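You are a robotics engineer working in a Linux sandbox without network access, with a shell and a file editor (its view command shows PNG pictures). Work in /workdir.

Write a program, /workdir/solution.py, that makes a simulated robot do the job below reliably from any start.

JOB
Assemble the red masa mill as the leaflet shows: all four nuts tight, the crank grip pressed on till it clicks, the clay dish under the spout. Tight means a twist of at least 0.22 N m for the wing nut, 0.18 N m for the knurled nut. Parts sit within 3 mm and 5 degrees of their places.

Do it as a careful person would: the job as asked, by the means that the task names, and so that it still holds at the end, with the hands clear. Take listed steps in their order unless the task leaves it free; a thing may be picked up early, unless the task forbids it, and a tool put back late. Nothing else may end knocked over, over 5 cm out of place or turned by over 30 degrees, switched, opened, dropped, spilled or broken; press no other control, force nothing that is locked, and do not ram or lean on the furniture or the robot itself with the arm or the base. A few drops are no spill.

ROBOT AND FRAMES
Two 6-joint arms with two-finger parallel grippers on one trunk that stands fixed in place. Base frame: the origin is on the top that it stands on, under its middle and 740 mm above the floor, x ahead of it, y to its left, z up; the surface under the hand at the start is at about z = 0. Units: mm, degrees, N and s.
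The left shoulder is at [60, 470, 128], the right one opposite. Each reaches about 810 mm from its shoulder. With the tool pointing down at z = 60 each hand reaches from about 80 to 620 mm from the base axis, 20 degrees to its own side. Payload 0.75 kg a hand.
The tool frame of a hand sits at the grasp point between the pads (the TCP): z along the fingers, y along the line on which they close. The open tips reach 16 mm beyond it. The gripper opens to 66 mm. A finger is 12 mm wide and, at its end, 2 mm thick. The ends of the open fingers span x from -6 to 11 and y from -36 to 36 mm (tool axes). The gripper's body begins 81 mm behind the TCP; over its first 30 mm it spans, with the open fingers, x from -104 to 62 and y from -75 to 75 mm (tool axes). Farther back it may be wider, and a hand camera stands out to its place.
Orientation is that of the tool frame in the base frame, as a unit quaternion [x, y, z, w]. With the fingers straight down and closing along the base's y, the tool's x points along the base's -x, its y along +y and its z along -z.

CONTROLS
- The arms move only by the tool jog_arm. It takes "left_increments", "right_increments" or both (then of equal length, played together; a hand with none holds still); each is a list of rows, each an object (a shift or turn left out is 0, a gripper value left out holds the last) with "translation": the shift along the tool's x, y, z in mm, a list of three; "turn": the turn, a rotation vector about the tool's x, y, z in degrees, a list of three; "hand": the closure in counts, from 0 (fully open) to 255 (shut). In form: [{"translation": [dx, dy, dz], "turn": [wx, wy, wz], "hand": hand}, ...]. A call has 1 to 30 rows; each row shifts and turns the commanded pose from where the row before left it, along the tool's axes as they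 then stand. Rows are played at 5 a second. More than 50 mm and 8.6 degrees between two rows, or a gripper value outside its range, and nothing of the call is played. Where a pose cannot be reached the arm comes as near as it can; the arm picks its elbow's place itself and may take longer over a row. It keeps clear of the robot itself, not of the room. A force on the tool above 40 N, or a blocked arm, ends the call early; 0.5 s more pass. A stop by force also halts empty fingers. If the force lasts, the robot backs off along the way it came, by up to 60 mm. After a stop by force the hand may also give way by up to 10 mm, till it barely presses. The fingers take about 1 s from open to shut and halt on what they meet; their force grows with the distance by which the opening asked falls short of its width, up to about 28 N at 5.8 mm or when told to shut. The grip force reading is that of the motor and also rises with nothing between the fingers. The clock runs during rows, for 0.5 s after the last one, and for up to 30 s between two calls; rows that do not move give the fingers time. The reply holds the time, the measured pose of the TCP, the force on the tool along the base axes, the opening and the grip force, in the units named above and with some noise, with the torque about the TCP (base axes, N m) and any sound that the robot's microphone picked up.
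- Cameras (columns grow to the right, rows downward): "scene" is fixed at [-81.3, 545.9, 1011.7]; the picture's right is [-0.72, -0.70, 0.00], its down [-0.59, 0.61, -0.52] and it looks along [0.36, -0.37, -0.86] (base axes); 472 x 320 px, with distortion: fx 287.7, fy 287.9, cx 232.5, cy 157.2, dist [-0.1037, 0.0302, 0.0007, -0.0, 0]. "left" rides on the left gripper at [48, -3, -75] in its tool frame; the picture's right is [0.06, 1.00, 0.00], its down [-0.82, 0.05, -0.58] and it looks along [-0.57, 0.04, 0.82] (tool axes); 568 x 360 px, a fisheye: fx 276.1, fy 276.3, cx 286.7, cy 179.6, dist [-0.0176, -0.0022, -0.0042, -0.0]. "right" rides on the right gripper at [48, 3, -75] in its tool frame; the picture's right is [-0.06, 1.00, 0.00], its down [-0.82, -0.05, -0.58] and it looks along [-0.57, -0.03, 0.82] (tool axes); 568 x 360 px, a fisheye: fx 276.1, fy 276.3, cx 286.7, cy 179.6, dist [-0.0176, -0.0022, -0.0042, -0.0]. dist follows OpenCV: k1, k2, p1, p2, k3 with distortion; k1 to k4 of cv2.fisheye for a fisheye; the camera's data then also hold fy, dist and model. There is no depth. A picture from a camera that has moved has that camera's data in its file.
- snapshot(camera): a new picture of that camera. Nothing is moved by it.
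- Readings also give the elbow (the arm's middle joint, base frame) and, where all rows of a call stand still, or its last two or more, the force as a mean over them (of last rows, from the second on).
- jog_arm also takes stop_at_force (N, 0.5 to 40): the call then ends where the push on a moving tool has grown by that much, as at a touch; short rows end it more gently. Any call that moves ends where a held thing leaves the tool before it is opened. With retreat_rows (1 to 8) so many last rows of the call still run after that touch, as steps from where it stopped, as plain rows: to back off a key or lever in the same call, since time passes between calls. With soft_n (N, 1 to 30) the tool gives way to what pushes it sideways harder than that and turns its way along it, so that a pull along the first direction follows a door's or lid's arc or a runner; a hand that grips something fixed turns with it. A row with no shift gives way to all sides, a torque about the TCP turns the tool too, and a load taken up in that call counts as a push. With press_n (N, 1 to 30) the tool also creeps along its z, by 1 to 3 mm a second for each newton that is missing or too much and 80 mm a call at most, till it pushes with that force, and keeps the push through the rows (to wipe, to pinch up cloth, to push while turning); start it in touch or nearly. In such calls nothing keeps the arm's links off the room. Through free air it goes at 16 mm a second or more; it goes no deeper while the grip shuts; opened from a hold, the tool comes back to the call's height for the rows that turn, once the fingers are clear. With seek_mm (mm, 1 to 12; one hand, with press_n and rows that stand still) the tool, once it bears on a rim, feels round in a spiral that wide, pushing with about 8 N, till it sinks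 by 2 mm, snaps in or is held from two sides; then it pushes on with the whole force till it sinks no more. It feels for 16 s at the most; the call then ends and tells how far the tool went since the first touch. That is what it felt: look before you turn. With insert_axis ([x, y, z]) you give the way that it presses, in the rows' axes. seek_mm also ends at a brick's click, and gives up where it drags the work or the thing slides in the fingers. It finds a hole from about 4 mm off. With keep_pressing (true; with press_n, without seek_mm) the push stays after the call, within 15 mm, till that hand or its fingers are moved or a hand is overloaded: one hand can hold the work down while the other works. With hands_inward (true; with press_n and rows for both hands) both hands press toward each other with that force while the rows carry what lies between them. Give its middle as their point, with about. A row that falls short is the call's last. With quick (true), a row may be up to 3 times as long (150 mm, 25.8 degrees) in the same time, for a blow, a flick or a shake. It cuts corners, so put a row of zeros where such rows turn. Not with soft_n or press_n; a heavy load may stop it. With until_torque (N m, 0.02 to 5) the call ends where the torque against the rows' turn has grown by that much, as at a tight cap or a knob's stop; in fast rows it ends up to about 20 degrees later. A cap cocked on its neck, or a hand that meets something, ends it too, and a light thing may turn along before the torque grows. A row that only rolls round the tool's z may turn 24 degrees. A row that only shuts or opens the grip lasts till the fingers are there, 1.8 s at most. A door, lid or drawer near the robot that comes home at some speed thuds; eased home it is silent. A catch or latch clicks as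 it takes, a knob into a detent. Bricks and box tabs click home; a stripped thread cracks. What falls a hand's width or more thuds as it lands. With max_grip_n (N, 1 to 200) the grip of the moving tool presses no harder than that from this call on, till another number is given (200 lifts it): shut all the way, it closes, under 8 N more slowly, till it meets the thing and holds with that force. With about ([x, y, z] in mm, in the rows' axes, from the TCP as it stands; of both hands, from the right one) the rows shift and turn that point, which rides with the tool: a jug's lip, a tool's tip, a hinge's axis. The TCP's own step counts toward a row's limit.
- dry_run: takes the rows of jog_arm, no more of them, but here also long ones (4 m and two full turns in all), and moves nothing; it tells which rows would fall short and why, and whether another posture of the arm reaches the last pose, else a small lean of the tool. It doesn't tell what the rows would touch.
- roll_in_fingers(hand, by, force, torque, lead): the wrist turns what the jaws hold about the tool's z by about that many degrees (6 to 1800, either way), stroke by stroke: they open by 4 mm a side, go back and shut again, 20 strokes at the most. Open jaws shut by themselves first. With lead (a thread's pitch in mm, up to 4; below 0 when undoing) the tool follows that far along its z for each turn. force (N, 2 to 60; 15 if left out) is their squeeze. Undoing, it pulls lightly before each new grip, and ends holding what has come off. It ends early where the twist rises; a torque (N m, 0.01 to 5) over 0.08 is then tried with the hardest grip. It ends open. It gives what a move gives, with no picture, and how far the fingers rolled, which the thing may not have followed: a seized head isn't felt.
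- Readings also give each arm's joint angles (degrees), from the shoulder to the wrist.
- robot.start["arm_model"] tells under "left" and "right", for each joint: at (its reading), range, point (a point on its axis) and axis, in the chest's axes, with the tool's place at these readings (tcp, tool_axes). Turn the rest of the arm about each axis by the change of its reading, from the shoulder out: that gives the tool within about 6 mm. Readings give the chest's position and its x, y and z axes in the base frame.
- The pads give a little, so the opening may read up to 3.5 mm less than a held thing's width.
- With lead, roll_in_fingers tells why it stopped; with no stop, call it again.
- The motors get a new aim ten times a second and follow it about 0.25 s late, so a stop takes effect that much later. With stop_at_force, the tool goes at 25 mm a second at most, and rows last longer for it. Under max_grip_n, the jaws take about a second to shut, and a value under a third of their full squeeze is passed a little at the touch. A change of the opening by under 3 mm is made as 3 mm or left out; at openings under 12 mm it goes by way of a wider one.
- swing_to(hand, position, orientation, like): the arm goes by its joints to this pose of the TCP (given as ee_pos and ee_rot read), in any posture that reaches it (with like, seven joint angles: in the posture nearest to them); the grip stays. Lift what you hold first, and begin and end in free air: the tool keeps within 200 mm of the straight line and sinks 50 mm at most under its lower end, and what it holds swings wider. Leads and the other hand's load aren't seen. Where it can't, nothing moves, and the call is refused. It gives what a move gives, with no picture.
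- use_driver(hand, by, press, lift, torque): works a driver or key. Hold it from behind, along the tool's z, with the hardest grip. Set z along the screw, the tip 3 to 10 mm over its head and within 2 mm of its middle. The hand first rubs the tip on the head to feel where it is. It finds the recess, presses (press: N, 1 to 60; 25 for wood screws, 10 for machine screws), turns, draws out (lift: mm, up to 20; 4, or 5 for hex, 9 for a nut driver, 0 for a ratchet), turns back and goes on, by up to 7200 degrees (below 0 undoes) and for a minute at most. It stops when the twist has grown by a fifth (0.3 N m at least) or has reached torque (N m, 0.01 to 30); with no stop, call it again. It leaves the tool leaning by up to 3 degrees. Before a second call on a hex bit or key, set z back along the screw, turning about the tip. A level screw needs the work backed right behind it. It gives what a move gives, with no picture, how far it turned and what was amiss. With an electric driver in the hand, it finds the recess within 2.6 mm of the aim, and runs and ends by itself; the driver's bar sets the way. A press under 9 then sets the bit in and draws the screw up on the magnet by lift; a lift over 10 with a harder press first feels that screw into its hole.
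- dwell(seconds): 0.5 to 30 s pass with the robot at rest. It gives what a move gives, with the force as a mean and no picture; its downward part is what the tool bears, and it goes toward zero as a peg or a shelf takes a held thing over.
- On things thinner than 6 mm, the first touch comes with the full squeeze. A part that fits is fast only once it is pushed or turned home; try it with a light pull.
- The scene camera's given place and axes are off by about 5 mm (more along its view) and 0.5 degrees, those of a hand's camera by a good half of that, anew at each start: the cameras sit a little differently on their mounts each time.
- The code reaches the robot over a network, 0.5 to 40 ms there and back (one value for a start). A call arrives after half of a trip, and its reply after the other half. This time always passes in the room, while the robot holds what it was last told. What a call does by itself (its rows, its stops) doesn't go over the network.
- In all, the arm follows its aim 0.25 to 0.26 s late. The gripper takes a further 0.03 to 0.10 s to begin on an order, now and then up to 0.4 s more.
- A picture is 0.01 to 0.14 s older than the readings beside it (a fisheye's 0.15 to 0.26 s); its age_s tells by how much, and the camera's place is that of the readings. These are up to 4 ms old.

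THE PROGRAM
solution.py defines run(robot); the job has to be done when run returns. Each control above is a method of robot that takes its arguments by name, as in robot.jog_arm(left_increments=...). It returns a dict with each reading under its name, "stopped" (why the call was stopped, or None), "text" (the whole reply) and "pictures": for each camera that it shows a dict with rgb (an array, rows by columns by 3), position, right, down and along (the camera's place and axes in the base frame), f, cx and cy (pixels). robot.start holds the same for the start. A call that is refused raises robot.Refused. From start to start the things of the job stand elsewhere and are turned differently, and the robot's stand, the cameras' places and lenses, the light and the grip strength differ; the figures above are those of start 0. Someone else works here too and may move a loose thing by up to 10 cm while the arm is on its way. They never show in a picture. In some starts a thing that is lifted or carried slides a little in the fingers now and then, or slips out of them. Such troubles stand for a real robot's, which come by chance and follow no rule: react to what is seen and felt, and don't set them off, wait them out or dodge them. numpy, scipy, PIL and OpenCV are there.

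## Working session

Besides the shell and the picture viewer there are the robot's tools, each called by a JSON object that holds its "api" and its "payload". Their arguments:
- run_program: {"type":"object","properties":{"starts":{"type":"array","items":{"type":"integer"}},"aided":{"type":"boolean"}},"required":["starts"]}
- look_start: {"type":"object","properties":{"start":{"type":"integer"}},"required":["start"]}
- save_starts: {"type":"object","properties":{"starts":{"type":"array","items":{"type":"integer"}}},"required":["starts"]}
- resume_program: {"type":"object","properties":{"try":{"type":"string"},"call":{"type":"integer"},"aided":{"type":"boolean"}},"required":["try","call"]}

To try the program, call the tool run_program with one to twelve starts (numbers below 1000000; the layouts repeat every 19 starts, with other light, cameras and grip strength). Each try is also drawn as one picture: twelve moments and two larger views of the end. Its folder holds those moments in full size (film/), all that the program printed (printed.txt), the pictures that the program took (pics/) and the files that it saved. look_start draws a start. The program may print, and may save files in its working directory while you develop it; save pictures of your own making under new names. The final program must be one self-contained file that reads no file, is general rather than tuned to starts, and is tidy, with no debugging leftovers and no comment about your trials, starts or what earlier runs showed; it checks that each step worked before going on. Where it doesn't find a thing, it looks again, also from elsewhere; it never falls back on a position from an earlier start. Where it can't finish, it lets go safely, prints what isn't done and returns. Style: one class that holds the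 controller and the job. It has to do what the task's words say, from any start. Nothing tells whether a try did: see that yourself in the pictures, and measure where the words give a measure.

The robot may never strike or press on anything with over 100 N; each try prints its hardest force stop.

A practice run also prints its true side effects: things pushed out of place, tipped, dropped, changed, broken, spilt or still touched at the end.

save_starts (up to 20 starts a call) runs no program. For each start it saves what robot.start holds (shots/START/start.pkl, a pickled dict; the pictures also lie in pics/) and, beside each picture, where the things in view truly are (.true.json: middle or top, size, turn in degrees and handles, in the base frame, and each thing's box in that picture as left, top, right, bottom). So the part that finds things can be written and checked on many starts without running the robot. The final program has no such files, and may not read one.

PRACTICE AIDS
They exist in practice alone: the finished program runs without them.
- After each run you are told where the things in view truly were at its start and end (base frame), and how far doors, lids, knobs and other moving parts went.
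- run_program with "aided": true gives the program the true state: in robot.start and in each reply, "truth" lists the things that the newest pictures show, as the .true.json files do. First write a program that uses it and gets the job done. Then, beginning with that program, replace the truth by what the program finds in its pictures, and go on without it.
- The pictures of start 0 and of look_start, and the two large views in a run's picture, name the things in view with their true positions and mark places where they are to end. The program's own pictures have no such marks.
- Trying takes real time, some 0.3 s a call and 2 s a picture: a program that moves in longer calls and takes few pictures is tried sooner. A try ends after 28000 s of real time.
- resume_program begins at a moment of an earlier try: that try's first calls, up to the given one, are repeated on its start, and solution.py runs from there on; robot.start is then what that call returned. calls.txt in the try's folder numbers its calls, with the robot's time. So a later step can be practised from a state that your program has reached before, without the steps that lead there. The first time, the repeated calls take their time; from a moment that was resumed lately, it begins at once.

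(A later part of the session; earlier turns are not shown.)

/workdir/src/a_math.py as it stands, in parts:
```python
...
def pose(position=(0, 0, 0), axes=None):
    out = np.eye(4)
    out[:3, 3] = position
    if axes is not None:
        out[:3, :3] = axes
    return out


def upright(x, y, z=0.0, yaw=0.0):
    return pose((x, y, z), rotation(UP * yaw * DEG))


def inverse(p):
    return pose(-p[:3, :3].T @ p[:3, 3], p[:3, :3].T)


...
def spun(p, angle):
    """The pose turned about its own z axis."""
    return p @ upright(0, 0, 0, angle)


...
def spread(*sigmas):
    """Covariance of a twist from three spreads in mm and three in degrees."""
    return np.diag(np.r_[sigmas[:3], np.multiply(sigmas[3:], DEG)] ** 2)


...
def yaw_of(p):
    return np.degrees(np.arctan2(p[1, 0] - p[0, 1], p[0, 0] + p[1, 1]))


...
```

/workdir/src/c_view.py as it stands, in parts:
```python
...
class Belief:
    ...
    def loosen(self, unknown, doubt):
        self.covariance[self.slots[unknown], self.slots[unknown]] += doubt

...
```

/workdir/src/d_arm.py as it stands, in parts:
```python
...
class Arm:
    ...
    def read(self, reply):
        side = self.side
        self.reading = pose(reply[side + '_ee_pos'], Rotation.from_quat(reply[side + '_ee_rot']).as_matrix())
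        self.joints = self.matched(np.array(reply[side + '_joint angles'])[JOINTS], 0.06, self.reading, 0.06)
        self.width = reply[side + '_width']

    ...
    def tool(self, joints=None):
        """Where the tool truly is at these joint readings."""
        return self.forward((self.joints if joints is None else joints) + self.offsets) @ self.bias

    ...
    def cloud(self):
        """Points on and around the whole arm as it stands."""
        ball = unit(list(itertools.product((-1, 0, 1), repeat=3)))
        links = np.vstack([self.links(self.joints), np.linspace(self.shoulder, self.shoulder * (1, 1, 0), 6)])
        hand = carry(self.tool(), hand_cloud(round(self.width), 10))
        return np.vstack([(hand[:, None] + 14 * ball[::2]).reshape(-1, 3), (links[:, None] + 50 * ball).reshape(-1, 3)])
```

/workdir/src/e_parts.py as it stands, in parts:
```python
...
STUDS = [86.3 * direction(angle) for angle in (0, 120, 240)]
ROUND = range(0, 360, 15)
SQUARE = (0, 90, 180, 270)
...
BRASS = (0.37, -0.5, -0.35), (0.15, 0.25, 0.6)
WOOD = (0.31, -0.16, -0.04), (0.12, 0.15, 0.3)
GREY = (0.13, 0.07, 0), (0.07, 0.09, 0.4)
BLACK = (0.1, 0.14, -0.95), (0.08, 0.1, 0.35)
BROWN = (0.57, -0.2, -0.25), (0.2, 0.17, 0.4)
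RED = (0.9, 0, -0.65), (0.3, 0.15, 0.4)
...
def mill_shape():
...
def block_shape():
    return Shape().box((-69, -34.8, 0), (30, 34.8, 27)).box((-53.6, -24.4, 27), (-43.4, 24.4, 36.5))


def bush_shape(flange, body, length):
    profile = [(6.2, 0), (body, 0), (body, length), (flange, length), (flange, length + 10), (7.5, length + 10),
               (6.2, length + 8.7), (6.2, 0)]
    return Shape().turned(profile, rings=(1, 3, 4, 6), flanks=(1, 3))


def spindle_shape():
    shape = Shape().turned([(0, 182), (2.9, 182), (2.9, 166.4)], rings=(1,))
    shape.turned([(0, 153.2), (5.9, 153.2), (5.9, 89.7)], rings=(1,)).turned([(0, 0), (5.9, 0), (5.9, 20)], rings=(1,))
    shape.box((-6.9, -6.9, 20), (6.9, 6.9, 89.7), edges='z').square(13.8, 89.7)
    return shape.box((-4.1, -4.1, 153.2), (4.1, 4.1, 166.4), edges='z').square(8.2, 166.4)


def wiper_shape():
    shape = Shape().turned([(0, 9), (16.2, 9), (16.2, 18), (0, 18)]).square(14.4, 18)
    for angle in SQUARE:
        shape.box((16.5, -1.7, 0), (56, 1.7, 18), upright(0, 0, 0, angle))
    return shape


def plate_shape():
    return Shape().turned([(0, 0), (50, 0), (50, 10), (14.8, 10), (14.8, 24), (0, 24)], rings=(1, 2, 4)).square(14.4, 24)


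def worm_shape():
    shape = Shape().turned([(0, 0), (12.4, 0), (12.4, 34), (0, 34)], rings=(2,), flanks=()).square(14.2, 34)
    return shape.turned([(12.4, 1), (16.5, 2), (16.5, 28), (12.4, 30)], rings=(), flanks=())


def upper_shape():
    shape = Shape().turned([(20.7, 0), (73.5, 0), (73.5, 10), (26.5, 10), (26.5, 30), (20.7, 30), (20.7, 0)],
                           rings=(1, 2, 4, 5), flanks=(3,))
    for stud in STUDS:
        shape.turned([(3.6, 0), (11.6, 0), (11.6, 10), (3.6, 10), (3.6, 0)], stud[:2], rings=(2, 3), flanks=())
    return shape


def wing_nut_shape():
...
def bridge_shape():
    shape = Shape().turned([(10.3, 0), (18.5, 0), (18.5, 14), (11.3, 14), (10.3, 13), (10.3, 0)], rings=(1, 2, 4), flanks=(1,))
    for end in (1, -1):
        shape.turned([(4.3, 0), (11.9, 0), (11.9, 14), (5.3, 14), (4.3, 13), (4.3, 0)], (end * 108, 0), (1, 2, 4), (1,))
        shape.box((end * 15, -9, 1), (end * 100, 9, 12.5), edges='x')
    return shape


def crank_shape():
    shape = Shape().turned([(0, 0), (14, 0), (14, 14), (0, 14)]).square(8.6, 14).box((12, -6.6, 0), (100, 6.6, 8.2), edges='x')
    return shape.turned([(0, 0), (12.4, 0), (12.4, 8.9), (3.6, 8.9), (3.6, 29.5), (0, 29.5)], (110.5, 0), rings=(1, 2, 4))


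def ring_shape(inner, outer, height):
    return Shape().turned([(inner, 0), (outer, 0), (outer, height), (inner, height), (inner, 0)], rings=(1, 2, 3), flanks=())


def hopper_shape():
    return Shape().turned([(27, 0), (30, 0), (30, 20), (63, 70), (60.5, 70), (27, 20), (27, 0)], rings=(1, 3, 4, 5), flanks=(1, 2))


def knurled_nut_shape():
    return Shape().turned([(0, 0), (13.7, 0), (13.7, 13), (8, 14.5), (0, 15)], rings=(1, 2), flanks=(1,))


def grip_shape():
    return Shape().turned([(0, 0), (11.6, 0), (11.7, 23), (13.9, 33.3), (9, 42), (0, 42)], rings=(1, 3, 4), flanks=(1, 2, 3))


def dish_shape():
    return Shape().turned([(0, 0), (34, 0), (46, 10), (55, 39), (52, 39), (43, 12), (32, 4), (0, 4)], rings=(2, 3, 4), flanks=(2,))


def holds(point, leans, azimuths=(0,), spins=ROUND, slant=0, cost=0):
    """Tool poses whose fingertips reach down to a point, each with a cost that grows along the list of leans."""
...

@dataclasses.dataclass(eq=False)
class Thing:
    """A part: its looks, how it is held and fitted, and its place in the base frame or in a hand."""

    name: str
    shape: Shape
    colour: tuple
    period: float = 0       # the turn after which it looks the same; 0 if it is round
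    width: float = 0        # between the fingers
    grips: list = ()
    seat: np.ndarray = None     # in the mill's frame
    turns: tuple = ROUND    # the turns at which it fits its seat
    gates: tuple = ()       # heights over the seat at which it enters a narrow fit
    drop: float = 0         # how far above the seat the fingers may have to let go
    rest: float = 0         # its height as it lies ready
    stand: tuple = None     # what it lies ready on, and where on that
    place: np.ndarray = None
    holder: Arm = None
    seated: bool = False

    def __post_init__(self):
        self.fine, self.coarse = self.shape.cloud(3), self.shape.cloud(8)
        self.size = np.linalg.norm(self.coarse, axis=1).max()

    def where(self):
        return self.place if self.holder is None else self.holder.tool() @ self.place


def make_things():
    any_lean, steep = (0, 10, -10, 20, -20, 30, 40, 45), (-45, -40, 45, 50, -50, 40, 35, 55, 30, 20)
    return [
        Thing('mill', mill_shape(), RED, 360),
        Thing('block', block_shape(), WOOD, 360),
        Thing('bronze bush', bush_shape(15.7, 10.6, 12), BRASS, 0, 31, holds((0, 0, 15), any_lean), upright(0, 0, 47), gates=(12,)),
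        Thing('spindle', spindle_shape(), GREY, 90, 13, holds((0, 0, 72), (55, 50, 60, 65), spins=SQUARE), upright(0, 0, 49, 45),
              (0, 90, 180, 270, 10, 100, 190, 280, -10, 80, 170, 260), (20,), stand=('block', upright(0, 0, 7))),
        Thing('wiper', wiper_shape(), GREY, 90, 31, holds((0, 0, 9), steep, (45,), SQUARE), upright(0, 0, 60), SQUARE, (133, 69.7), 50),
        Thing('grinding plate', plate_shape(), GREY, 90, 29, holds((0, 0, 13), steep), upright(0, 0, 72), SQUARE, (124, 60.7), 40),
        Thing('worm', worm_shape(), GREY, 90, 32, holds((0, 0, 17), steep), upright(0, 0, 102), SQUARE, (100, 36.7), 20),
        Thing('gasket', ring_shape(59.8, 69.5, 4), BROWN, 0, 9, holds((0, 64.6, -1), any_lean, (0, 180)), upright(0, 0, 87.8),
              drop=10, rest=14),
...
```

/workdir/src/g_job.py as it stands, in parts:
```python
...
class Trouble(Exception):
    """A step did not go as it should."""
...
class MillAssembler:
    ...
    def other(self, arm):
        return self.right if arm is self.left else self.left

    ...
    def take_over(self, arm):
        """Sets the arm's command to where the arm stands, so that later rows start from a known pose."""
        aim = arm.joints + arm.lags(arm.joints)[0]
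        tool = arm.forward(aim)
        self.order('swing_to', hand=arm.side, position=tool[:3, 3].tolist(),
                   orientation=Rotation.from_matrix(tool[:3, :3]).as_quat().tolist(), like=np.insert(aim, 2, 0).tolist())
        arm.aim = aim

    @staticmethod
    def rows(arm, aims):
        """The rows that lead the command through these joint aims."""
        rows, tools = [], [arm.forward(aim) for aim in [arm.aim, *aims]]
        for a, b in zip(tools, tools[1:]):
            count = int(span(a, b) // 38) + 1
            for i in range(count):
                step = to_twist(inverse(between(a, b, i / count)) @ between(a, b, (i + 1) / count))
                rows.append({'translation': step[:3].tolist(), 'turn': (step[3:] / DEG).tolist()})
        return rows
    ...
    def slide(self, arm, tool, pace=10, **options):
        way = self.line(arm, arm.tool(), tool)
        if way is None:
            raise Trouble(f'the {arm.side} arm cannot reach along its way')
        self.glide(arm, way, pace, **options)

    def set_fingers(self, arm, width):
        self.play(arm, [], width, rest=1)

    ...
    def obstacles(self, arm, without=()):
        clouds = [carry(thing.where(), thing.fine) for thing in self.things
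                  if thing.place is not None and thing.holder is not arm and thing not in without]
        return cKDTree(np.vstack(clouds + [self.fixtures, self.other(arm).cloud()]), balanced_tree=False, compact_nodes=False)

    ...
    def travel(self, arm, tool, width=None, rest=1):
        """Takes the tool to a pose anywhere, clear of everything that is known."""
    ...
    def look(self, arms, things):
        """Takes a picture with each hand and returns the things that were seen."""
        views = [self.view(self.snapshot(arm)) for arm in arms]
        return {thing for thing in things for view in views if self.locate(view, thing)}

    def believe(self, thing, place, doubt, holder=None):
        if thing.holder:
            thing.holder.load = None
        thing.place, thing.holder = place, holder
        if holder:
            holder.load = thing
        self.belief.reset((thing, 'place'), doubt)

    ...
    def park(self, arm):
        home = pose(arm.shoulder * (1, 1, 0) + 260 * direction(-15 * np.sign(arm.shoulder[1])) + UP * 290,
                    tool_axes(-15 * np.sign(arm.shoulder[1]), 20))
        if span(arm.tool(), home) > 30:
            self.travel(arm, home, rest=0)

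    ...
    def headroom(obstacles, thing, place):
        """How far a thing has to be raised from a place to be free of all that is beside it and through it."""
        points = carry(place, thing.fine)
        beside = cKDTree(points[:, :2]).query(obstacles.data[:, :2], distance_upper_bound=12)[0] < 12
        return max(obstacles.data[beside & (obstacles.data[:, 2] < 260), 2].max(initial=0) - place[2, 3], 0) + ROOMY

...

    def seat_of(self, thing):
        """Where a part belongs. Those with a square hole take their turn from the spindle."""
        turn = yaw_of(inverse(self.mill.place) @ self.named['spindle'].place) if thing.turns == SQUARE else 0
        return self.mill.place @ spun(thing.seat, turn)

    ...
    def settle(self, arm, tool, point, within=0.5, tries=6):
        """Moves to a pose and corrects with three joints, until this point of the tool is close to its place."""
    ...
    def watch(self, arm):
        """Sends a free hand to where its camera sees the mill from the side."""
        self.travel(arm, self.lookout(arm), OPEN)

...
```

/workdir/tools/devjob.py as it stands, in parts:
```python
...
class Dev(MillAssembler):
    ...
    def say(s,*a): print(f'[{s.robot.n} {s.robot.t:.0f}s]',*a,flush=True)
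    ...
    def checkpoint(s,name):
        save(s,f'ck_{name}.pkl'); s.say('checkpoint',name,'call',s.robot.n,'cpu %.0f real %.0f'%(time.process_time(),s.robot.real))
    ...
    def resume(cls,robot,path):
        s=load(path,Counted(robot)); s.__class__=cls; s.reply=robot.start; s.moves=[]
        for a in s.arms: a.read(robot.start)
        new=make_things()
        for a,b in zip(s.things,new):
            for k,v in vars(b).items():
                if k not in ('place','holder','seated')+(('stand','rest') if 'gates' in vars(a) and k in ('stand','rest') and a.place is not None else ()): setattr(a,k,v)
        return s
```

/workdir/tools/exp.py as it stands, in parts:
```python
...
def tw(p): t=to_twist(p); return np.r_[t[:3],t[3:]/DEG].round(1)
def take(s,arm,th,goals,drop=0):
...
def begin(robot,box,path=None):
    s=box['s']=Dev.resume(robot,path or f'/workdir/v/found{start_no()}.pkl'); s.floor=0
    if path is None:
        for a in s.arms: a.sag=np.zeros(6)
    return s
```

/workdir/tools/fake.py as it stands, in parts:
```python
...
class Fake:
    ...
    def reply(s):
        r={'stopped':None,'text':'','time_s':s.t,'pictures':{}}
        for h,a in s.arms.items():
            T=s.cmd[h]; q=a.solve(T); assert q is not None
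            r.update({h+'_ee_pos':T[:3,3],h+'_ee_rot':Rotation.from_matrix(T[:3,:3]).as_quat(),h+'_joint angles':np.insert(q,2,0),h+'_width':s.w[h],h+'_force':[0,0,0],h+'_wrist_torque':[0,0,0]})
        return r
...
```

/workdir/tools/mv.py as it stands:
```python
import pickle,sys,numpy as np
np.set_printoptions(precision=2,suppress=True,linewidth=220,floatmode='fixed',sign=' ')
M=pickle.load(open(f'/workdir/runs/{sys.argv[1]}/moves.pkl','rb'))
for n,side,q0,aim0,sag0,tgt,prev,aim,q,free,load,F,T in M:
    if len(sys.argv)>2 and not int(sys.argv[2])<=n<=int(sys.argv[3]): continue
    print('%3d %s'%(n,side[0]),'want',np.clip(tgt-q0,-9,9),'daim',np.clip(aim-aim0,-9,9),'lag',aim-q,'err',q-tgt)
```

```bash
cd /workdir; python tools/mv.py 017_start4 | cut -c1-210; grep fit runs/017_start4/log.txt | cut -c1-150
```

```text
  1 r want [-9.00 -9.00 -9.00  9.00  9.00 -9.00] daim [-9.00 -8.99 -9.00  9.00  9.00 -9.00] lag [-0.40  0.33 -1.01  0.24  0.55 -0.14] err [ 0.28 -0.23  0.21 -0.14 -0.48  0.01]
  2 l want [ 9.00  9.00 -9.00 -9.00  7.41 -9.00] daim [ 9.00  9.00 -9.00 -9.00  7.46 -9.00] lag [-0.10 -0.13 -1.22 -0.41  0.45 -0.28] err [-0.02 -0.25  0.41  0.24 -0.26  0.15]
  4 l want [-0.99  0.46  4.20 -0.28 -4.75  0.54] daim [-0.93  0.80  4.34 -0.24 -4.70  0.82] lag [-0.17 -0.58  0.38 -0.33 -0.46  0.27] err [ 0.06  0.26 -0.46  0.09  0.31 -0.18]
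  5 l want [-0.58  0.28  1.88 -0.16 -2.34  0.36] daim [-0.54  0.48  1.54 -0.09 -2.11  0.23] lag [-0.19 -0.42 -0.07 -0.34 -0.23  0.38] err [ 0.06  0.04  0.12  0.08  0.01 -0.24]
  6 l want [-0.10 -0.10 -0.01  0.00 -0.10  0.00] daim [-0.05 -2.26 -0.10  0.06 -0.10 -0.18] lag [-0.23 -2.72 -0.57 -0.11  0.06 -0.19] err [ 0.09  0.15  0.40 -0.18 -0.29  0.39]
  7 l want [-0.03 -0.32 -0.02  0.00 -0.02  0.00] daim [ 0.03 -0.48 -0.13 -0.00 -0.11  0.03] lag [-0.18 -3.00 -0.30 -0.13 -0.10 -0.11] err [ 0.02  0.12 -0.38  0.03  0.07 -0.05]
  8 l want [-0.02  0.06  0.02  0.00  0.22  0.00] daim [-0.01  1.39  0.16 -0.00  0.56  0.00] lag [-0.19 -1.65 -1.25 -0.14  0.79 -0.10] err [ 0.02 -0.01  1.08  0.00 -0.55 -0.01]
  9 l want [-0.03 -0.52 -0.05  0.00 -0.31  0.00] daim [-0.02 -1.77  0.38 -0.00 -1.12  0.00] lag [-0.09 -2.66 -0.98 -0.23  0.36 -0.10] err [-0.08 -0.25  0.16  0.09 -0.38  0.00]
 10 l want [ 0.04  0.14  0.02  0.00  0.21  0.00] daim [ 0.12  2.44  0.30 -0.00  0.33  0.00] lag [-0.01 -0.28 -1.46 -0.09  0.90 -0.24] err [-0.01 -0.08  0.76 -0.14 -0.42  0.15]
 11 l want [ 0.05 -0.28 -0.03  0.00 -0.18  0.00] daim [ 0.14 -2.82  0.57 -0.00 -0.90  0.09] lag [ 0.03 -2.86 -0.80 -0.08  0.08 -0.34] err [ 0.05  0.04 -0.06 -0.01  0.10  0.19]
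 13 l want [ 0.01 -0.81 -3.04  0.18  3.62 -1.32] daim [ 0.04 -0.78 -3.10  0.22  3.78 -1.26] lag [-0.05 -2.55 -2.06  0.10  1.10 -0.52] err [ 0.10 -0.28  1.21 -0.18 -0.56  0.33]
 16 l want [-9.00 -9.00  6.86  9.00  9.00  9.00] daim [-9.00 -9.00  7.63  9.00  9.00  9.00] lag [-0.24 -0.54  0.03  0.45 -0.23  0.21] err [ 0.08  0.30 -0.29 -0.11  0.60 -0.23]
 17 r want [ 9.00  9.00 -9.00 -8.58 -9.00  9.00] daim [ 9.00  9.00 -9.00 -8.85 -9.00  9.00] lag [ 0.11  0.07 -0.82  0.13 -0.73  0.18] err [-0.06 -0.10 -0.04 -0.22  0.40 -0.06]
 20 l want [-0.22  0.20  7.12  0.23 -7.34 -2.24] daim [-0.14  0.38  7.32  0.17 -7.16 -2.68] lag [-0.15 -0.46 -0.78  0.22  0.38  0.15] err [-0.03  0.15  0.59  0.15 -0.16 -0.36]
 21 l want [-0.04 -0.46 -0.05  0.00 -0.31  0.00] daim [-0.06 -2.71 -0.40  0.00 -0.43 -0.01] lag [-0.06 -2.86 -0.86  0.02 -0.02 -0.07] err [-0.12  0.14 -0.26  0.20  0.28  0.20]
 24 l want [-0.50  2.45 -3.79 -0.12  1.96 -0.06] daim [-0.54  4.87 -3.99  0.05  2.45 -0.12] lag [-0.22 -0.35 -1.16  0.16  0.53 -0.19] err [ 0.07 -0.05 -0.02  0.02  0.06  0.01]
 25 l want [-0.08  0.06 -0.00  0.00 -0.04  0.00] daim [-0.02  0.02 -0.00  0.01 -0.19  0.01] lag [-0.23 -0.50 -0.87  0.17  0.23 -0.19] err [ 0.06  0.12 -0.29 -0.00  0.16  0.01]
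 26 l want [-0.06  0.04  0.01  0.00  0.08  0.00] daim [-0.01  0.13  0.07 -0.00  0.34  0.01] lag [-0.23 -0.40 -0.76  0.17  0.60 -0.19] err [ 0.05 -0.02 -0.06  0.00 -0.11  0.00]
 27 l want [-0.05  0.04  0.01  0.00  0.15  0.00] daim [-0.01  0.03  0.11  0.00  0.13  0.00] lag [-0.22 -0.50 -0.66  0.19  0.32 -0.20] err [ 0.02  0.09 -0.00 -0.02  0.26  0.02]
 28 l want [-0.01 -0.08 -0.02  0.00 -0.23  0.00] daim [ 0.01 -1.65 -0.18  0.00 -0.44  0.01] lag [-0.17 -2.14 -0.60  0.12 -0.16 -0.19] err [-0.03  0.07 -0.21  0.07  0.28  0.01]
 37 l want [ 0.05  0.69 -2.58 -0.65  2.72  1.11] daim [ 0.00 -0.54 -3.49  0.12  3.44  1.23] lag [ 0.08 -0.17 -2.09 -0.19  1.17  0.36] err [-0.03 -0.26  0.92  0.37 -0.72 -0.29]
 38 l want [ 0.37 -0.74  1.70 -0.37 -0.91  0.12] daim [ 0.34 -3.39  3.46  0.01 -2.03 -0.17] lag [ 0.19 -2.91 -0.10 -0.04 -0.32  0.05] err [-0.15  0.10 -0.23  0.22  0.37  0.02]
 39 l want [ 0.06  0.07 -0.01  0.00 -0.13  0.00] daim [-0.05  1.48 -0.23  0.17  0.15  0.00] lag [ 0.11 -1.39 -0.85  0.13  0.38  0.06] err [-0.03 -0.11  0.53 -0.01 -0.43 -0.01]
 40 l want [ 0.02 -0.20 -0.01  0.00 -0.05  0.00] daim [ 0.00 -1.64 -0.11  0.00 -0.21  0.00] lag [ 0.07 -2.81 -0.67  0.04  0.09 -0.06] err [ 0.02 -0.02 -0.29  0.10  0.14  0.12]
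 41 l want [-0.06  0.19  0.02  0.00  0.11  0.00] daim [-0.19  2.56  0.15  0.09  0.49  0.00] lag [-0.18 -0.32 -0.37  0.17  0.28 -0.12] err [ 0.13 -0.13 -0.16 -0.04  0.18  0.06]
 42 l want [-0.10  0.21  0.01  0.00 -0.05  0.00] daim [-0.08  0.12  0.06 -0.00 -0.20  0.00] lag [-0.18 -0.21 -0.48  0.16  0.10 -0.07] err [ 0.03 -0.21  0.15  0.01  0.03 -0.05]
 43 l want [-0.03  0.12 -0.01  0.00 -0.16  0.00] daim [-0.01 -0.03 -0.05  0.00 -0.24  0.00] lag [-0.18 -0.55 -0.30  0.15 -0.22 -0.08] err [ 0.02  0.19 -0.22  0.01  0.23  0.01]
 46 l want [ 0.03 -0.97 -0.70 -0.32  0.97  2.37] daim [ 0.10 -2.16 -1.50 -0.43  1.53  2.53] lag [ 0.11 -2.95 -0.73 -0.07  0.40  0.13] err [-0.11  0.17 -0.38  0.21 -0.05 -0.07]
 49 l want [-0.17  0.02  0.91 -0.35 -0.09 -0.28] daim [-0.36  0.58  1.42 -0.17 -0.49 -0.53] lag [-0.18 -2.34 -0.23  0.05  0.16 -0.27] err [ 0.02  0.00 -0.04  0.09 -0.08  0.07]
 50 l want [-0.05  0.03  0.01  0.00  0.11  0.00] daim [-0.04  0.53 -0.02  0.07  0.31  0.05] lag [-0.09 -1.83 -0.23  0.13  0.29 -0.17] err [-0.08 -0.00 -0.03 -0.02  0.07 -0.04]
 51 l want [ 0.09  0.02 -0.00  0.00 -0.04  0.00] daim [ 0.26  0.44 -0.04  0.00 -0.16 -0.00] lag [ 0.16 -1.36 -0.31  0.10  0.16  0.00] err [-0.08 -0.04  0.04  0.03  0.00 -0.17]
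 52 l want [ 0.07  0.02 -0.00  0.00 -0.03  0.00] daim [-0.01  0.51 -0.01  0.02 -0.14  0.00] lag [ 0.15 -0.88 -0.28  0.12  0.01  0.05] err [-0.06  0.00 -0.04 -0.00  0.05 -0.05]
 53 l want [ 0.06  0.02  0.00  0.00 -0.01  0.00] daim [ 0.02  0.48  0.00 -0.00 -0.06  0.00] lag [ 0.08 -0.63 -0.23  0.13 -0.08 -0.09] err [ 0.02  0.20 -0.04 -0.01  0.04  0.13]
 54 l want [-0.01 -0.18 -0.01  0.00  0.00  0.00] daim [-0.04 -2.33 -0.10  0.00  0.03  0.00] lag [ 0.06 -2.93 -0.31  0.13 -0.07 -0.09] err [-0.01  0.15 -0.01 -0.00  0.02 -0.00]
 55 l want [ 0.01 -0.13 -0.01  0.00  0.00  0.00] daim [ 0.02 -0.02 -0.06  0.00  0.02  0.00] lag [ 0.08 -2.91 -0.30  0.14 -0.03 -0.09] err [-0.00  0.09 -0.05 -0.01 -0.02  0.01]
 58 l want [ 0.11  1.95 -6.88 -0.81  6.54  4.12] daim [ 0.24  3.08 -7.40 -0.95  6.89  4.22] lag [ 0.19 -0.31 -1.05  0.10  0.50  0.36] err [-0.09 -0.15 -0.04  0.02 -0.16 -0.30]
 61 l want [-0.00 -0.65  2.27 -0.90 -1.18 -0.15] daim [-0.08 -3.18  3.11 -0.90 -1.78 -0.68] lag [ 0.08 -2.88 -0.34 -0.12  0.18  0.02] err [ 0.01  0.04  0.09  0.23 -0.24 -0.22]
 62 l want [-0.12 -0.07  0.01  0.00  0.17  0.00] daim [-0.34 -0.04  0.08  0.18  0.39  0.00] lag [-0.19 -2.87 -0.29  0.17  0.21  0.06] err [ 0.04  0.02  0.02 -0.12  0.19 -0.05]
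 63 l want [ 0.01 -0.03 -0.02  0.00 -0.19  0.00] daim [ 0.06 -0.02 -0.14  0.00 -0.45  0.00] lag [-0.09 -2.84 -0.33  0.10 -0.25  0.12] err [-0.04 -0.01 -0.08  0.07  0.21 -0.05]
 64 l want [ 0.01  0.07 -0.01  0.00 -0.12  0.00] daim [ 0.04  1.47 -0.05  0.00  0.04 -0.01] lag [-0.06 -1.35 -0.37  0.09 -0.16  0.06] err [-0.01 -0.10 -0.00  0.01  0.06  0.05]
 67 l want [ 2.54 -0.64 -0.65 -0.14  2.14  3.72] daim [ 2.66 -1.86 -1.43 -0.24  2.49  3.78] lag [ 0.15 -2.68 -0.95  0.05  0.53  0.11] err [-0.06 -0.19 -0.17  0.03 -0.24 -0.01]
[3 99s] fit 3 l bronze bush OK sup 0.71 n 97 sur 0.4 d [ 0.5  0.6  1.5 -0.   0.   0. ] dist 154
[14 112s] fit 14 l bronze bush OK sup 0.83 n 105 sur 0.6 d [ 0.2 -0.3  0.1 -1.1  0.1 -0. ] dist 116
[19 124s] fit 18 l mill OK sup 0.63 n 698 sur 1.9 d [-1.2  0.2  0.4  0.   0.1 -0.1] dist 220
[19 124s] fit 19 r mill OK sup 0.59 n 552 sur 1.0 d [-0.3  0.3 -0.4  0.1  0.1  0.1] dist 384
[19 124s] fit 18 l bronze bush OK sup 0.76 n 104 sur 0.7 d [-0.2 -0.3 -1.5 -0.1 -0.4 -0. ] dist 118
[19 124s] fit 19 r bronze bush OK sup 0.57 n 66 sur 0.5 d [-0.3  0.  -0.1  0.   0.7 -0. ] dist 315
[23 128s] fit 22 l mill OK sup 0.61 n 489 sur 1.4 d [ 0.  -0.2  0.5  0.1  0.   0. ] dist 182
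[23 128s] fit 23 r mill OK sup 0.56 n 502 sur 0.7 d [-0.   0.4 -0.1  0.  -0.  -0. ] dist 384
[23 128s] fit 22 l bronze bush OK sup 0.70 n 105 sur 0.8 d [ 0.1 -0.3  0.6 -0.2  0.2  0. ] dist 116
[23 128s] fit 23 r bronze bush OK sup 0.51 n 62 sur 0.5 d [-0.1 -0.1  0.2 -0.1  0.3  0. ] dist 338
[48 169s] fit 47 l mill OK sup 0.61 n 493 sur 0.5 d [-0.1 -0.   0.2  0.1  0.   0. ] dist 182
[48 169s] fit 48 r mill OK sup 0.56 n 491 sur 0.6 d [ 0.   0.1 -0.1  0.1 -0.   0.1] dist 382
[48 169s] fit 47 l bronze bush OK sup 0.37 n 103 sur 0.8 d [ 0.4 -0.2  0.3  0.3  0.3  0. ] dist 116
[48 169s] fit 48 r bronze bush REJ sup 0.27 n 62 sur -1.0 d [-0.   0.   0.5  0.2 -0.2  0. ] dist 335
[60 192s] fit 59 l mill OK sup 0.62 n 493 sur 0.6 d [-0.   0.2 -0.2  0.   0.   0. ] dist 183
[60 192s] fit 60 r mill OK sup 0.55 n 497 sur 0.4 d [ 0.   0.1  0.   0.  -0.   0. ] dist 382
[60 192s] fit 59 l bronze bush OK sup 0.37 n 104 sur 0.8 d [ 0.  -0.   1.3 -0.1 -0.1  0. ] dist 115
[60 192s] fit 60 r bronze bush OK sup 0.37 n 62 sur 1.0 d [ 0.   0.1  0.7  0.5 -0.1 -0. ] dist 335
[69 211s] fit 68 l mill OK sup 0.48 n 494 sur 1.4 d [-0.4  0.2  0.1 -0.   0.  -0.2] dist 182
[69 211s] fit 69 r mill OK sup 0.55 n 491 sur 0.3 d [-0.   0.1 -0.1  0.  -0.   0. ] dist 382
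[69 211s] fit 68 l bronze bush REJ sup 0.32 n 104 sur -1.0 d [ 0.4 -0.1  0.3 -0.1  0.5  0. ] dist 115
[69 211s] fit 69 r bronze bush REJ sup 0.33 n 60 sur -1.0 d [-0.2 -0.2  0.7  0.7 -0.8 -0. ] dist 334
```

```bash
cd /workdir; python - <<'EOF'
p='src/e_parts.py'; s=open(p).read()
a=s.index("@dataclasses.dataclass(eq=False)")
s=s[:a]+'''@dataclasses.dataclass(eq=False)
class Thing:
    """A part: its looks, how it is held and fitted, and its place in the base frame or in a hand."""

    name: str
    shape: Shape
    colour: tuple
    period: float = 0           # the turn after which it looks the same; 0 if it is round
    width: float = 0            # between the fingers
    grips: list = ()
    onto: str = 'mill'          # what it is fitted to
    seat: np.ndarray = None     # its place on that
    turns: tuple = ROUND        # the turns at which it fits its seat
    gates: tuple = ()           # heights over the seat at which it enters a narrow fit
    drop: float = 0             # how far above the seat the fingers may have to let go
    rest: float = 0             # its height as it lies ready
    stand: tuple = None         # what it lies ready on, and where on that
    place: np.ndarray = None
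    holder: Arm = None
    turn: float = 0
    seated: bool = False

    def __post_init__(self):
        self.fine, self.coarse = self.shape.cloud(3), self.shape.cloud(8)
        self.size = np.linalg.norm(self.coarse, axis=1).max()

    def where(self):
        return self.place if self.holder is None else self.holder.tool() @ self.place


def make_things():
    any_lean, steep = (0, 10, -10, 20, -20, 30, 40, 45), (-45, -40, 45, 50, -50, 40, 35, 55, 30, 20)
    return [
        Thing('mill', mill_shape(), RED, 360),
        Thing('block', block_shape(), WOOD, 360),
        Thing('bronze bush', bush_shape(15.7, 10.6, 12), BRASS, 0, 31, holds((0, 0, 15), any_lean),
              'mill', upright(0, 0, 47), gates=(12,)),
        Thing('spindle', spindle_shape(), GREY, 90, 13, holds((0, 0, 72), (55, 50, 60, 65), spins=SQUARE),
              'mill', upright(0, 0, 49, 45), (0, 90, 180, 270, 10, 100, 190, 280, -10, 80, 170, 260), (20,),
              stand=('block', upright(0, 0, 7))),
        Thing('wiper', wiper_shape(), GREY, 90, 31, holds((0, 0, 9), steep, (45,), SQUARE),
              'spindle', upright(0, 0, 11), SQUARE, (133, 69.7), 50),
        Thing('grinding plate', plate_shape(), GREY, 90, 29, holds((0, 0, 13), steep),
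              'spindle', upright(0, 0, 29), SQUARE, (124, 60.7), 40),
        Thing('worm', worm_shape(), GREY, 90, 32, holds((0, 0, 17), steep),
              'spindle', upright(0, 0, 53), SQUARE, (100, 36.7), 20),
        Thing('gasket', ring_shape(59.8, 69.5, 4), BROWN, 0, 9, holds((0, 64.6, -1), any_lean, (0, 180)),
              'mill', upright(0, 0, 87.8), drop=10, rest=14),
        Thing('upper plate', upper_shape(), GREY, 120, 53, holds((0, 0, 14), steep),
              'mill', upright(0, 0, 91.8), (0, 120, 240), (44, 22.2)),
        *(Thing('wing nut', wing_nut_shape(), BRASS, 180, 13, holds((0, 0, 4), any_lean, spins=(0, 180)),
                'mill', pose(stud + UP * 101.8), gates=(12.2,)) for stud in STUDS),
        Thing('hopper', hopper_shape(), GREY, 0, 2, holds((0, 52.8, 56.7), (0, 10, -10), (0, 180), slant=-33.5),
              'upper plate', upright(0, 0, 10), gates=(20,)),
        Thing('bridge', bridge_shape(), RED, 180, 36, holds((0, 0, 4), any_lean, spins=(0, 180))
              + holds((0, 0, 4), any_lean, spins=(-30, 30, 150, 210), cost=2),
              'mill', upright(0, 0, 178.7, 90), (0, 180), (18,)),
        Thing('nylon bush', bush_shape(14.7, 9.6, 14), BLACK, 0, 29, holds((0, 0, 17), any_lean),
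              'spindle', upright(0, 0, 129.7), gates=(36.7, 23.3, 14)),
        Thing('crank', crank_shape(), GREY, 360, 13,
              [grip for x in (26, 50, 80) for grip in holds((x, 0, 2.5), any_lean, (0, 180), (0,), cost=x / 13 - 2)],
              'spindle', upright(0, 0, 153.7), SQUARE, (28.3, 12.7)),
        Thing('washer', ring_shape(3.4, 11.9, 3), GREY, 0, 23, holds((0, 0, -2), any_lean),
              'spindle', upright(0, 0, 167.7), gates=(14.3,), drop=8, stand=('block', upright(-48.5, 0, 37))),
        Thing('knurled nut', knurled_nut_shape(), BLACK, 0, 27, holds((0, 0, 4), any_lean),
              'spindle', upright(0, 0, 170.7), gates=(11.3,)),
        Thing('crank grip', grip_shape(), BROWN, 0, 24, holds((0, 0, 16), any_lean),
              'crank', upright(110.5, 0, 8.9), gates=(20.6,)),
        Thing('dish', dish_shape(), BROWN, 0, 3, holds((0, 49.3, 25), (0, 10, 20, -10), (0, 180), slant=-17),
              'mill', upright(-110, 0, 0)),
    ]
'''
open(p,'w').write(s)
p='src/g_job.py'; s=open(p).read()
a=s.index("    def seat_of(self"); b=s.index("    @staticmethod\n    def lying")
s=s[:a]+'''    def seat_of(self, thing, height=0):
        """Where a part belongs, or a place straight over that."""
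        return self.named[thing.onto].place @ thing.seat @ upright(0, 0, height, thing.turn)

'''+s[b:]
s+='''
    # Fitting -----------------------------------------------------------------------------------

    def offset(self, thing):
        """A part's place as seen from its seat."""
        return inverse(self.seat_of(thing)) @ thing.where()

    def check_hold(self, arm, thing):
        """Looks with both hands at the mill and at the held part, which may have shifted in the fingers."""
        onto = self.named[thing.onto]
        self.belief.loosen((thing, 'place'), spread(0.3, 0.3, 0.3, 0.5, 0.5, 0.5))
        self.belief.loosen((arm, 'bias'), spread(0.3, 0.3, 0.3, 0.05, 0.05, 0.05))
        return thing in self.look([arm, self.other(arm)], dict.fromkeys([self.mill, onto, thing]))

    def hold_over(self, arm, thing, height, within=0.5):
        self.settle(arm, self.seat_of(thing, height) @ inverse(thing.place), thing.place[:3, 3], within)

    def lower(self, arm, thing, height, pace=4):
        """Lowers a held part towards a height over its seat, and returns the height that it gets to."""
        self.slide(arm, self.seat_of(thing, height) @ inverse(thing.place), pace, rest=1, lead=np.zeros(6))
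        return self.offset(thing)[2, 3]

    def let_go(self, arm, thing, place, doubt):
        self.set_fingers(arm, min(arm.width + 8, OPEN))
        self.believe(thing, place, doubt)
'''
open(p,'w').write(s)
p='tools/exp.py'; s=open(p).read()
s+='''
def take_part(s,arm,th):
    th.turn=0; base=s.seat_of(th)
    goal,d=take(s,arm,th,[spun(base,t) for t in th.turns],th.drop)
    th.turn=yaw_of(inverse(base)@goal); th.stand=None; th.let=d
    return d
def F(s,arm): return np.array(s.reply[arm.side+'_force'])
def bring(s,arm,th):
    rise=s.headroom(s.obstacles(arm),th,s.seat_of(th))
    s.travel(arm,s.seat_of(th,rise)@inverse(th.place)); s.watch(s.other(arm)); s.say('rise %.0f'%rise,s.check_hold(arm,th),tw(s.offset(th)))
def gate(s,arm,th,g):
    s.hold_over(arm,th,g+5,1.0); ok=s.check_hold(arm,th); s.hold_over(arm,th,g+3); s.say('gate',g,ok,tw(s.offset(th)),F(s,arm))
    h=s.lower(arm,th,g-6); s.say(' ->',tw(s.offset(th)),F(s,arm)); return h<g-2.5
def seat(s,arm,th,d=0):
    s.lower(arm,th,d-2 if d==0 else d,6); s.say('seat',tw(s.offset(th)),F(s,arm))
    s.let_go(arm,th,s.seat_of(th),spread(.5,.5,1,.3,.3,2)); s.say('let go',arm.width)
def truth(s,name):
    t=s.robot.truth.get(name); return t and {k:v for k,v in t.items() if k in('middle','turn','turned','tilt','turn_deg')}
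'''
open(p,'w').write(s)
EOF
grep -n "stand','rest'" tools/devjob.py | cut -c1-200
sed -i "s/if k not in ('place','holder','seated')/if k not in ('place','holder','seated')+(('turn',) if 'turn' in vars(a) else ())/" tools/devjob.py
cat > solution.py <<'EOF'
exec(open('/workdir/tools/exp.py').read(),globals())
@guard
def run(robot,box):
    s=begin(robot,box)
    L,R=s.arms
    for name,arm in (('bronze bush',L),('spindle',R)):
        th=s.named[name]; s.park(s.other(arm)); d=take_part(s,arm,th); bring(s,arm,th)
        for g in th.gates:
            if not gate(s,arm,th,g): raise Trouble('stuck')
        seat(s,arm,th,d); s.park(arm); s.say('look',len(s.look([s.other(arm)],[s.mill,th])),tw(s.offset(th)))
        s.checkpoint(name.split()[-1])
    th=s.named['wiper']; arm=L; s.park(R); d=take_part(s,arm,th); bring(s,arm,th)
    if not gate(s,arm,th,th.gates[0]): raise Trouble('stuck')
    s.checkpoint('wiper_round')
    gate(s,arm,th,th.gates[1])
EOF
```

```text
71:                if k not in ('place','holder','seated')+(('stand','rest') if 'gates' in vars(a) and k in ('stand','rest') and a.place is not None else ()): setattr(a,k,v)
```

{"api": "resume_program", "payload": {"try": "010_start4", "call": 45, "aided": true}}

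```text
start 4: the program ran to its end; ended at 134 s after 27 calls; force stops 0; side effects: none; picture: runs/018_start4/film.png
truly, at the start (base frame, mm): bronze bush middle [342.0, -54.0, 11.0], turned -79.0 degrees; mill spindle middle [166.0, -300.0, 98.0], turned -64.0 degrees; masa wiper middle [247.0, 170.0, 9.0], turned -13.0 degrees; grinding plate middle [284.0, 328.0, 12.0], turned -93.0 degrees; corn hopper middle [456.0, 579.0, 35.0], turned -81.0 degrees; feed worm middle [304.0, -121.0, 17.0], turned -96.0 degrees; ring gasket middle [243.0, 505.0, 16.0], turned -89.0 degrees; upper plate middle [452.0, 352.0, 15.0], turned -90.0 degrees; bearing bridge middle [616.0, -201.0, 7.0], turned -98.0 degrees; nylon bush middle [363.0, -104.0, 12.0], turned -92.0 degrees; mill crank middle [490.0, -90.0, 15.0], turned -96.0 degrees; crank washer middle [144.0, -256.0, 39.0], turned -64.0 degrees; clay dish middle [340.0, -288.0, 19.0], turned -94.0 degrees; wing nut middle [187.0, -24.0, 10.0], turned -51.0 degrees; wing nut middle [130.0, -29.0, 10.0], turned -34.0 degrees; wing nut middle [226.0, -111.0, 10.0], turned -18.0 degrees
truly, at the end (base frame, mm): bronze bush middle [395.0, 90.0, 60.0], turned 86.0 degrees; mill spindle middle [166.0, -300.0, 98.0], turned -64.0 degrees; masa wiper middle [247.0, 170.0, 9.0], turned -13.0 degrees; grinding plate middle [284.0, 328.0, 12.0], turned -93.0 degrees; corn hopper middle [456.0, 579.0, 35.0], turned -81.0 degrees; feed worm middle [304.0, -121.0, 17.0], turned -96.0 degrees; ring gasket middle [243.0, 505.0, 16.0], turned -89.0 degrees; upper plate middle [452.0, 352.0, 15.0], turned -90.0 degrees; bearing bridge middle [616.0, -201.0, 7.0], turned -98.0 degrees; nylon bush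 middle [363.0, -104.0, 12.0], turned -92.0 degrees; mill crank middle [490.0, -90.0, 15.0], turned -96.0 degrees; crank washer middle [144.0, -256.0, 39.0], turned -64.0 degrees; clay dish middle [340.0, -288.0, 19.0], turned -94.0 degrees; wing nut middle [187.0, -24.0, 10.0], turned -51.0 degrees; wing nut middle [130.0, -29.0, 10.0], turned -34.0 degrees; wing nut middle [226.0, -111.0, 10.0], turned -18.0 degrees
[1 92s] bronze bush left cost 4.1 -20@15 -> -20@-165 drop 0.0
[3 100s]  seen [ 0.5  0.6 -0.3 -0.   0.  -0. ]
[15 114s]  held w 29.4 [ 2.   1.  -5.4  0.3  1.7 -0. ]
[20 128s] rise 28 True [-0.7 -0.2 28.8  0.1  0.9 -0.1]
[24 130s] gate 12 True [-0.   0.2 14.9  0.3 -0.  -0. ] [-4.6  3.8 -2. ]
[25 132s]  -> [-0.1  0.   6.   0.2  0.1  0.1] [1.5 0.2 0.5]
[26 133s] seat [-0.1  0.2  0.7  0.2  0.1 -0. ] [ 2.3 -1.   9.7]
[27 134s] let go 37.4
Traceback (most recent call last):
  File "solution.py", line 10, in run
    seat(s,arm,th,d); s.park(arm); s.say('look',len(s.look([s.other(arm)],[s.mill,th])),tw(s.offset(th)))
                      ~~~~~~^^^^^
  File "/workdir/src/g_job.py", line 293, in park
    self.travel(arm, home, rest=0)
    ~~~~~~~~~~~^^^^^^^^^^^^^^^^^^^
  File "/workdir/src/g_job.py", line 204, in travel
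    raise Trouble(f'the {arm.side} arm finds no clear way')
<run_path>.Trouble: the left arm finds no clear way
```

```bash
cd /workdir; python tools/mv.py 018_start4 | cut -c1-210 | head -16; grep fit runs/018_start4/log.txt | cut -c1-150; sed -n 44,75p runs/018_start4/calls.txt | cut -c1-200
```

```text
  1 r want [-9.00 -9.00 -9.00  9.00  9.00 -9.00] daim [-9.00 -8.99 -9.00  9.00  9.00 -9.00] lag [-0.33  0.08 -0.80  0.19  0.29 -0.05] err [ 0.21  0.01 -0.01 -0.09 -0.21 -0.08]
  2 l want [ 9.00  9.00 -9.00 -9.00  7.41 -9.00] daim [ 9.00  9.00 -9.00 -9.00  7.46 -9.00] lag [-0.21 -0.25 -1.04 -0.23  0.22 -0.10] err [ 0.09 -0.13  0.23  0.06 -0.03 -0.03]
  4 l want [-1.09  0.30  4.45 -0.07 -5.02  0.79] daim [-0.94  0.75  4.46 -0.18 -4.80  0.89] lag [-0.24 -0.52 -0.29 -0.12  0.04 -0.10] err [ 0.10  0.18  0.26 -0.06 -0.25  0.24]
  5 l want [-0.09 -0.30 -0.01  0.00  0.04  0.00] daim [-0.02 -2.65 -0.08 -0.00  0.19  0.00] lag [-0.15 -2.63 -0.87 -0.13  0.36 -0.11] err [-0.02 -0.25  0.50  0.01 -0.17  0.00]
  6 l want [-0.53  0.94  0.60 -0.02 -1.62 -0.09] daim [-0.54  3.25  1.37 -0.04 -2.12 -0.16] lag [-0.33 -0.46 -0.50 -0.06 -0.23 -0.24] err [ 0.17  0.14  0.41 -0.09  0.09  0.06]
  7 l want [-0.15 -0.32 -0.04  0.00 -0.39  0.00] daim [-0.03 -2.70 -0.36 -0.02 -0.32  0.04] lag [-0.19 -3.05 -0.19 -0.06  0.18 -0.07] err [-0.02  0.20 -0.63 -0.02 -0.35 -0.12]
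  8 l want [ 0.02  0.08  0.07  0.00  0.82  0.00] daim [ 0.06  1.95  0.06 -0.02  0.96  0.00] lag [-0.11 -1.08 -0.68 -0.24  0.26 -0.13] err [-0.04 -0.11  0.49  0.16  0.06  0.06]
  9 l want [-0.01 -0.14 -0.04  0.00 -0.45  0.00] daim [-0.02 -1.96 -0.32  0.00 -0.81  0.00] lag [-0.12 -2.87 -0.74 -0.20 -0.19 -0.12] err [-0.01 -0.03 -0.23 -0.04  0.09 -0.01]
 10 l want [ 0.02  0.14  0.01  0.00  0.09  0.00] daim [ 0.05  2.61  0.11  0.00  0.45  0.00] lag [-0.06 -0.34 -0.71 -0.10  0.51 -0.10] err [-0.02 -0.06  0.07 -0.10 -0.33 -0.02]
 11 l want [ 0.06  0.03  0.02  0.00  0.27  0.00] daim [ 0.15 -0.02  0.17 -0.02  0.04  0.00] lag [ 0.00 -0.37 -1.36 -0.10  0.80 -0.42] err [ 0.04 -0.02  0.79 -0.02 -0.51  0.32]
 12 l want [-0.04 -0.37 -0.03  0.00 -0.12  0.00] daim [-0.11 -2.87  0.17 -0.01 -0.91  0.25] lag [-0.14 -3.11  0.30 -0.08 -0.71 -0.16] err [ 0.07  0.24 -1.45 -0.03  0.72 -0.01]
 14 l want [ 0.01 -0.61 -3.42  0.16  3.78 -1.38] daim [ 0.04 -0.78 -3.95  0.16  4.10 -1.27] lag [-0.09 -3.22 -0.79  0.03  0.38 -0.30] err [-0.03  0.29 -0.12 -0.14 -0.16  0.13]
 17 l want [-9.00 -9.00  9.00  9.00  9.00  9.00] daim [-9.00 -8.79  9.00  9.00  9.00  9.00] lag [-0.27 -0.31 -0.98  0.39  0.24  0.21] err [ 0.05 -0.17  0.10 -0.08  0.12 -0.14]
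 18 r want [ 9.00  9.00 -9.00 -8.71 -9.00  9.00] daim [ 9.00  9.00 -9.00 -8.87 -9.00  9.00] lag [-0.10  0.12 -0.87  0.15 -0.60 -0.36] err [ 0.17 -0.22  0.07 -0.26  0.20  0.51]
 21 l want [-0.14  0.94  0.77  0.42 -0.86 -0.40] daim [-0.12  0.81  1.66  0.42 -1.24 -0.75] lag [-0.23 -0.30 -0.26  0.47  0.07  0.09] err [ 0.00 -0.14  0.19 -0.13 -0.14 -0.26]
 24 l want [-0.31  0.61 -0.43  0.81  0.39 -0.08] daim [-0.29  0.49 -1.06  0.74  0.62 -0.25] lag [-0.14 -0.27 -1.25  0.17  0.65  0.17] err [-0.08 -0.14  0.30  0.20 -0.28 -0.25]
[3 100s] fit 3 l bronze bush OK sup 0.67 n 97 sur 0.4 d [0.5 0.6 1.2 0.  0.  0. ] dist 154
[15 114s] fit 15 l bronze bush OK sup 0.84 n 103 sur 1.5 d [ 1.9  0.3  0.  -0.8  1.3 -0. ] dist 122
[20 128s] fit 19 l mill OK sup 0.62 n 557 sur 1.7 d [-1.1  0.2  0.5  0.   0.1 -0.1] dist 197
[20 128s] fit 20 r mill OK sup 0.56 n 545 sur 1.0 d [-0.3  0.7 -0.1  0.2  0.   0.1] dist 384
[20 128s] fit 19 l bronze bush OK sup 0.76 n 103 sur 0.9 d [ 0.2 -0.2  0.7  0.4 -0.1  0. ] dist 121
[20 128s] fit 20 r bronze bush OK sup 0.54 n 64 sur 0.7 d [-0.3 -0.1 -0.3 -0.5  1.   0. ] dist 332
[23 129s] fit 22 l mill OK sup 0.61 n 506 sur 0.9 d [-0.   0.2 -0.4  0.1  0.1 -0. ] dist 186
[23 129s] fit 23 r mill OK sup 0.56 n 509 sur 0.9 d [-0.1  0.1 -0.2  0.1 -0.1  0. ] dist 384
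[23 129s] fit 22 l bronze bush OK sup 0.74 n 103 sur 0.2 d [ 0.1 -0.   0.8 -0.2 -0.   0. ] dist 121
[23 129s] fit 23 r bronze bush OK sup 0.56 n 61 sur 0.7 d [-0.3 -0.1 -0.2 -0.4  0.9  0. ] dist 340
44 88.7 s jog_arm
45 88.7 s snapshot
46 92.2 s jog_arm
47 100.3 s jog_arm
48 100.3 s snapshot
49 102.2 s jog_arm
50 103.3 s jog_arm
51 104.7 s jog_arm
52 105.8 s jog_arm
53 107.0 s jog_arm
54 107.9 s jog_arm
55 108.9 s jog_arm
56 109.8 s jog_arm
57 111.0 s jog_arm
58 112.1 s jog_arm
59 113.9 s jog_arm
60 113.9 s snapshot
61 121.5 s jog_arm
62 123.9 s jog_arm
63 127.6 s jog_arm
64 127.6 s snapshot
65 127.7 s snapshot
66 129.2 s jog_arm
67 129.2 s snapshot
68 129.2 s snapshot
69 130.4 s jog_arm
70 131.8 s jog_arm
71 132.9 s jog_arm
72 133.9 s jog_arm
```

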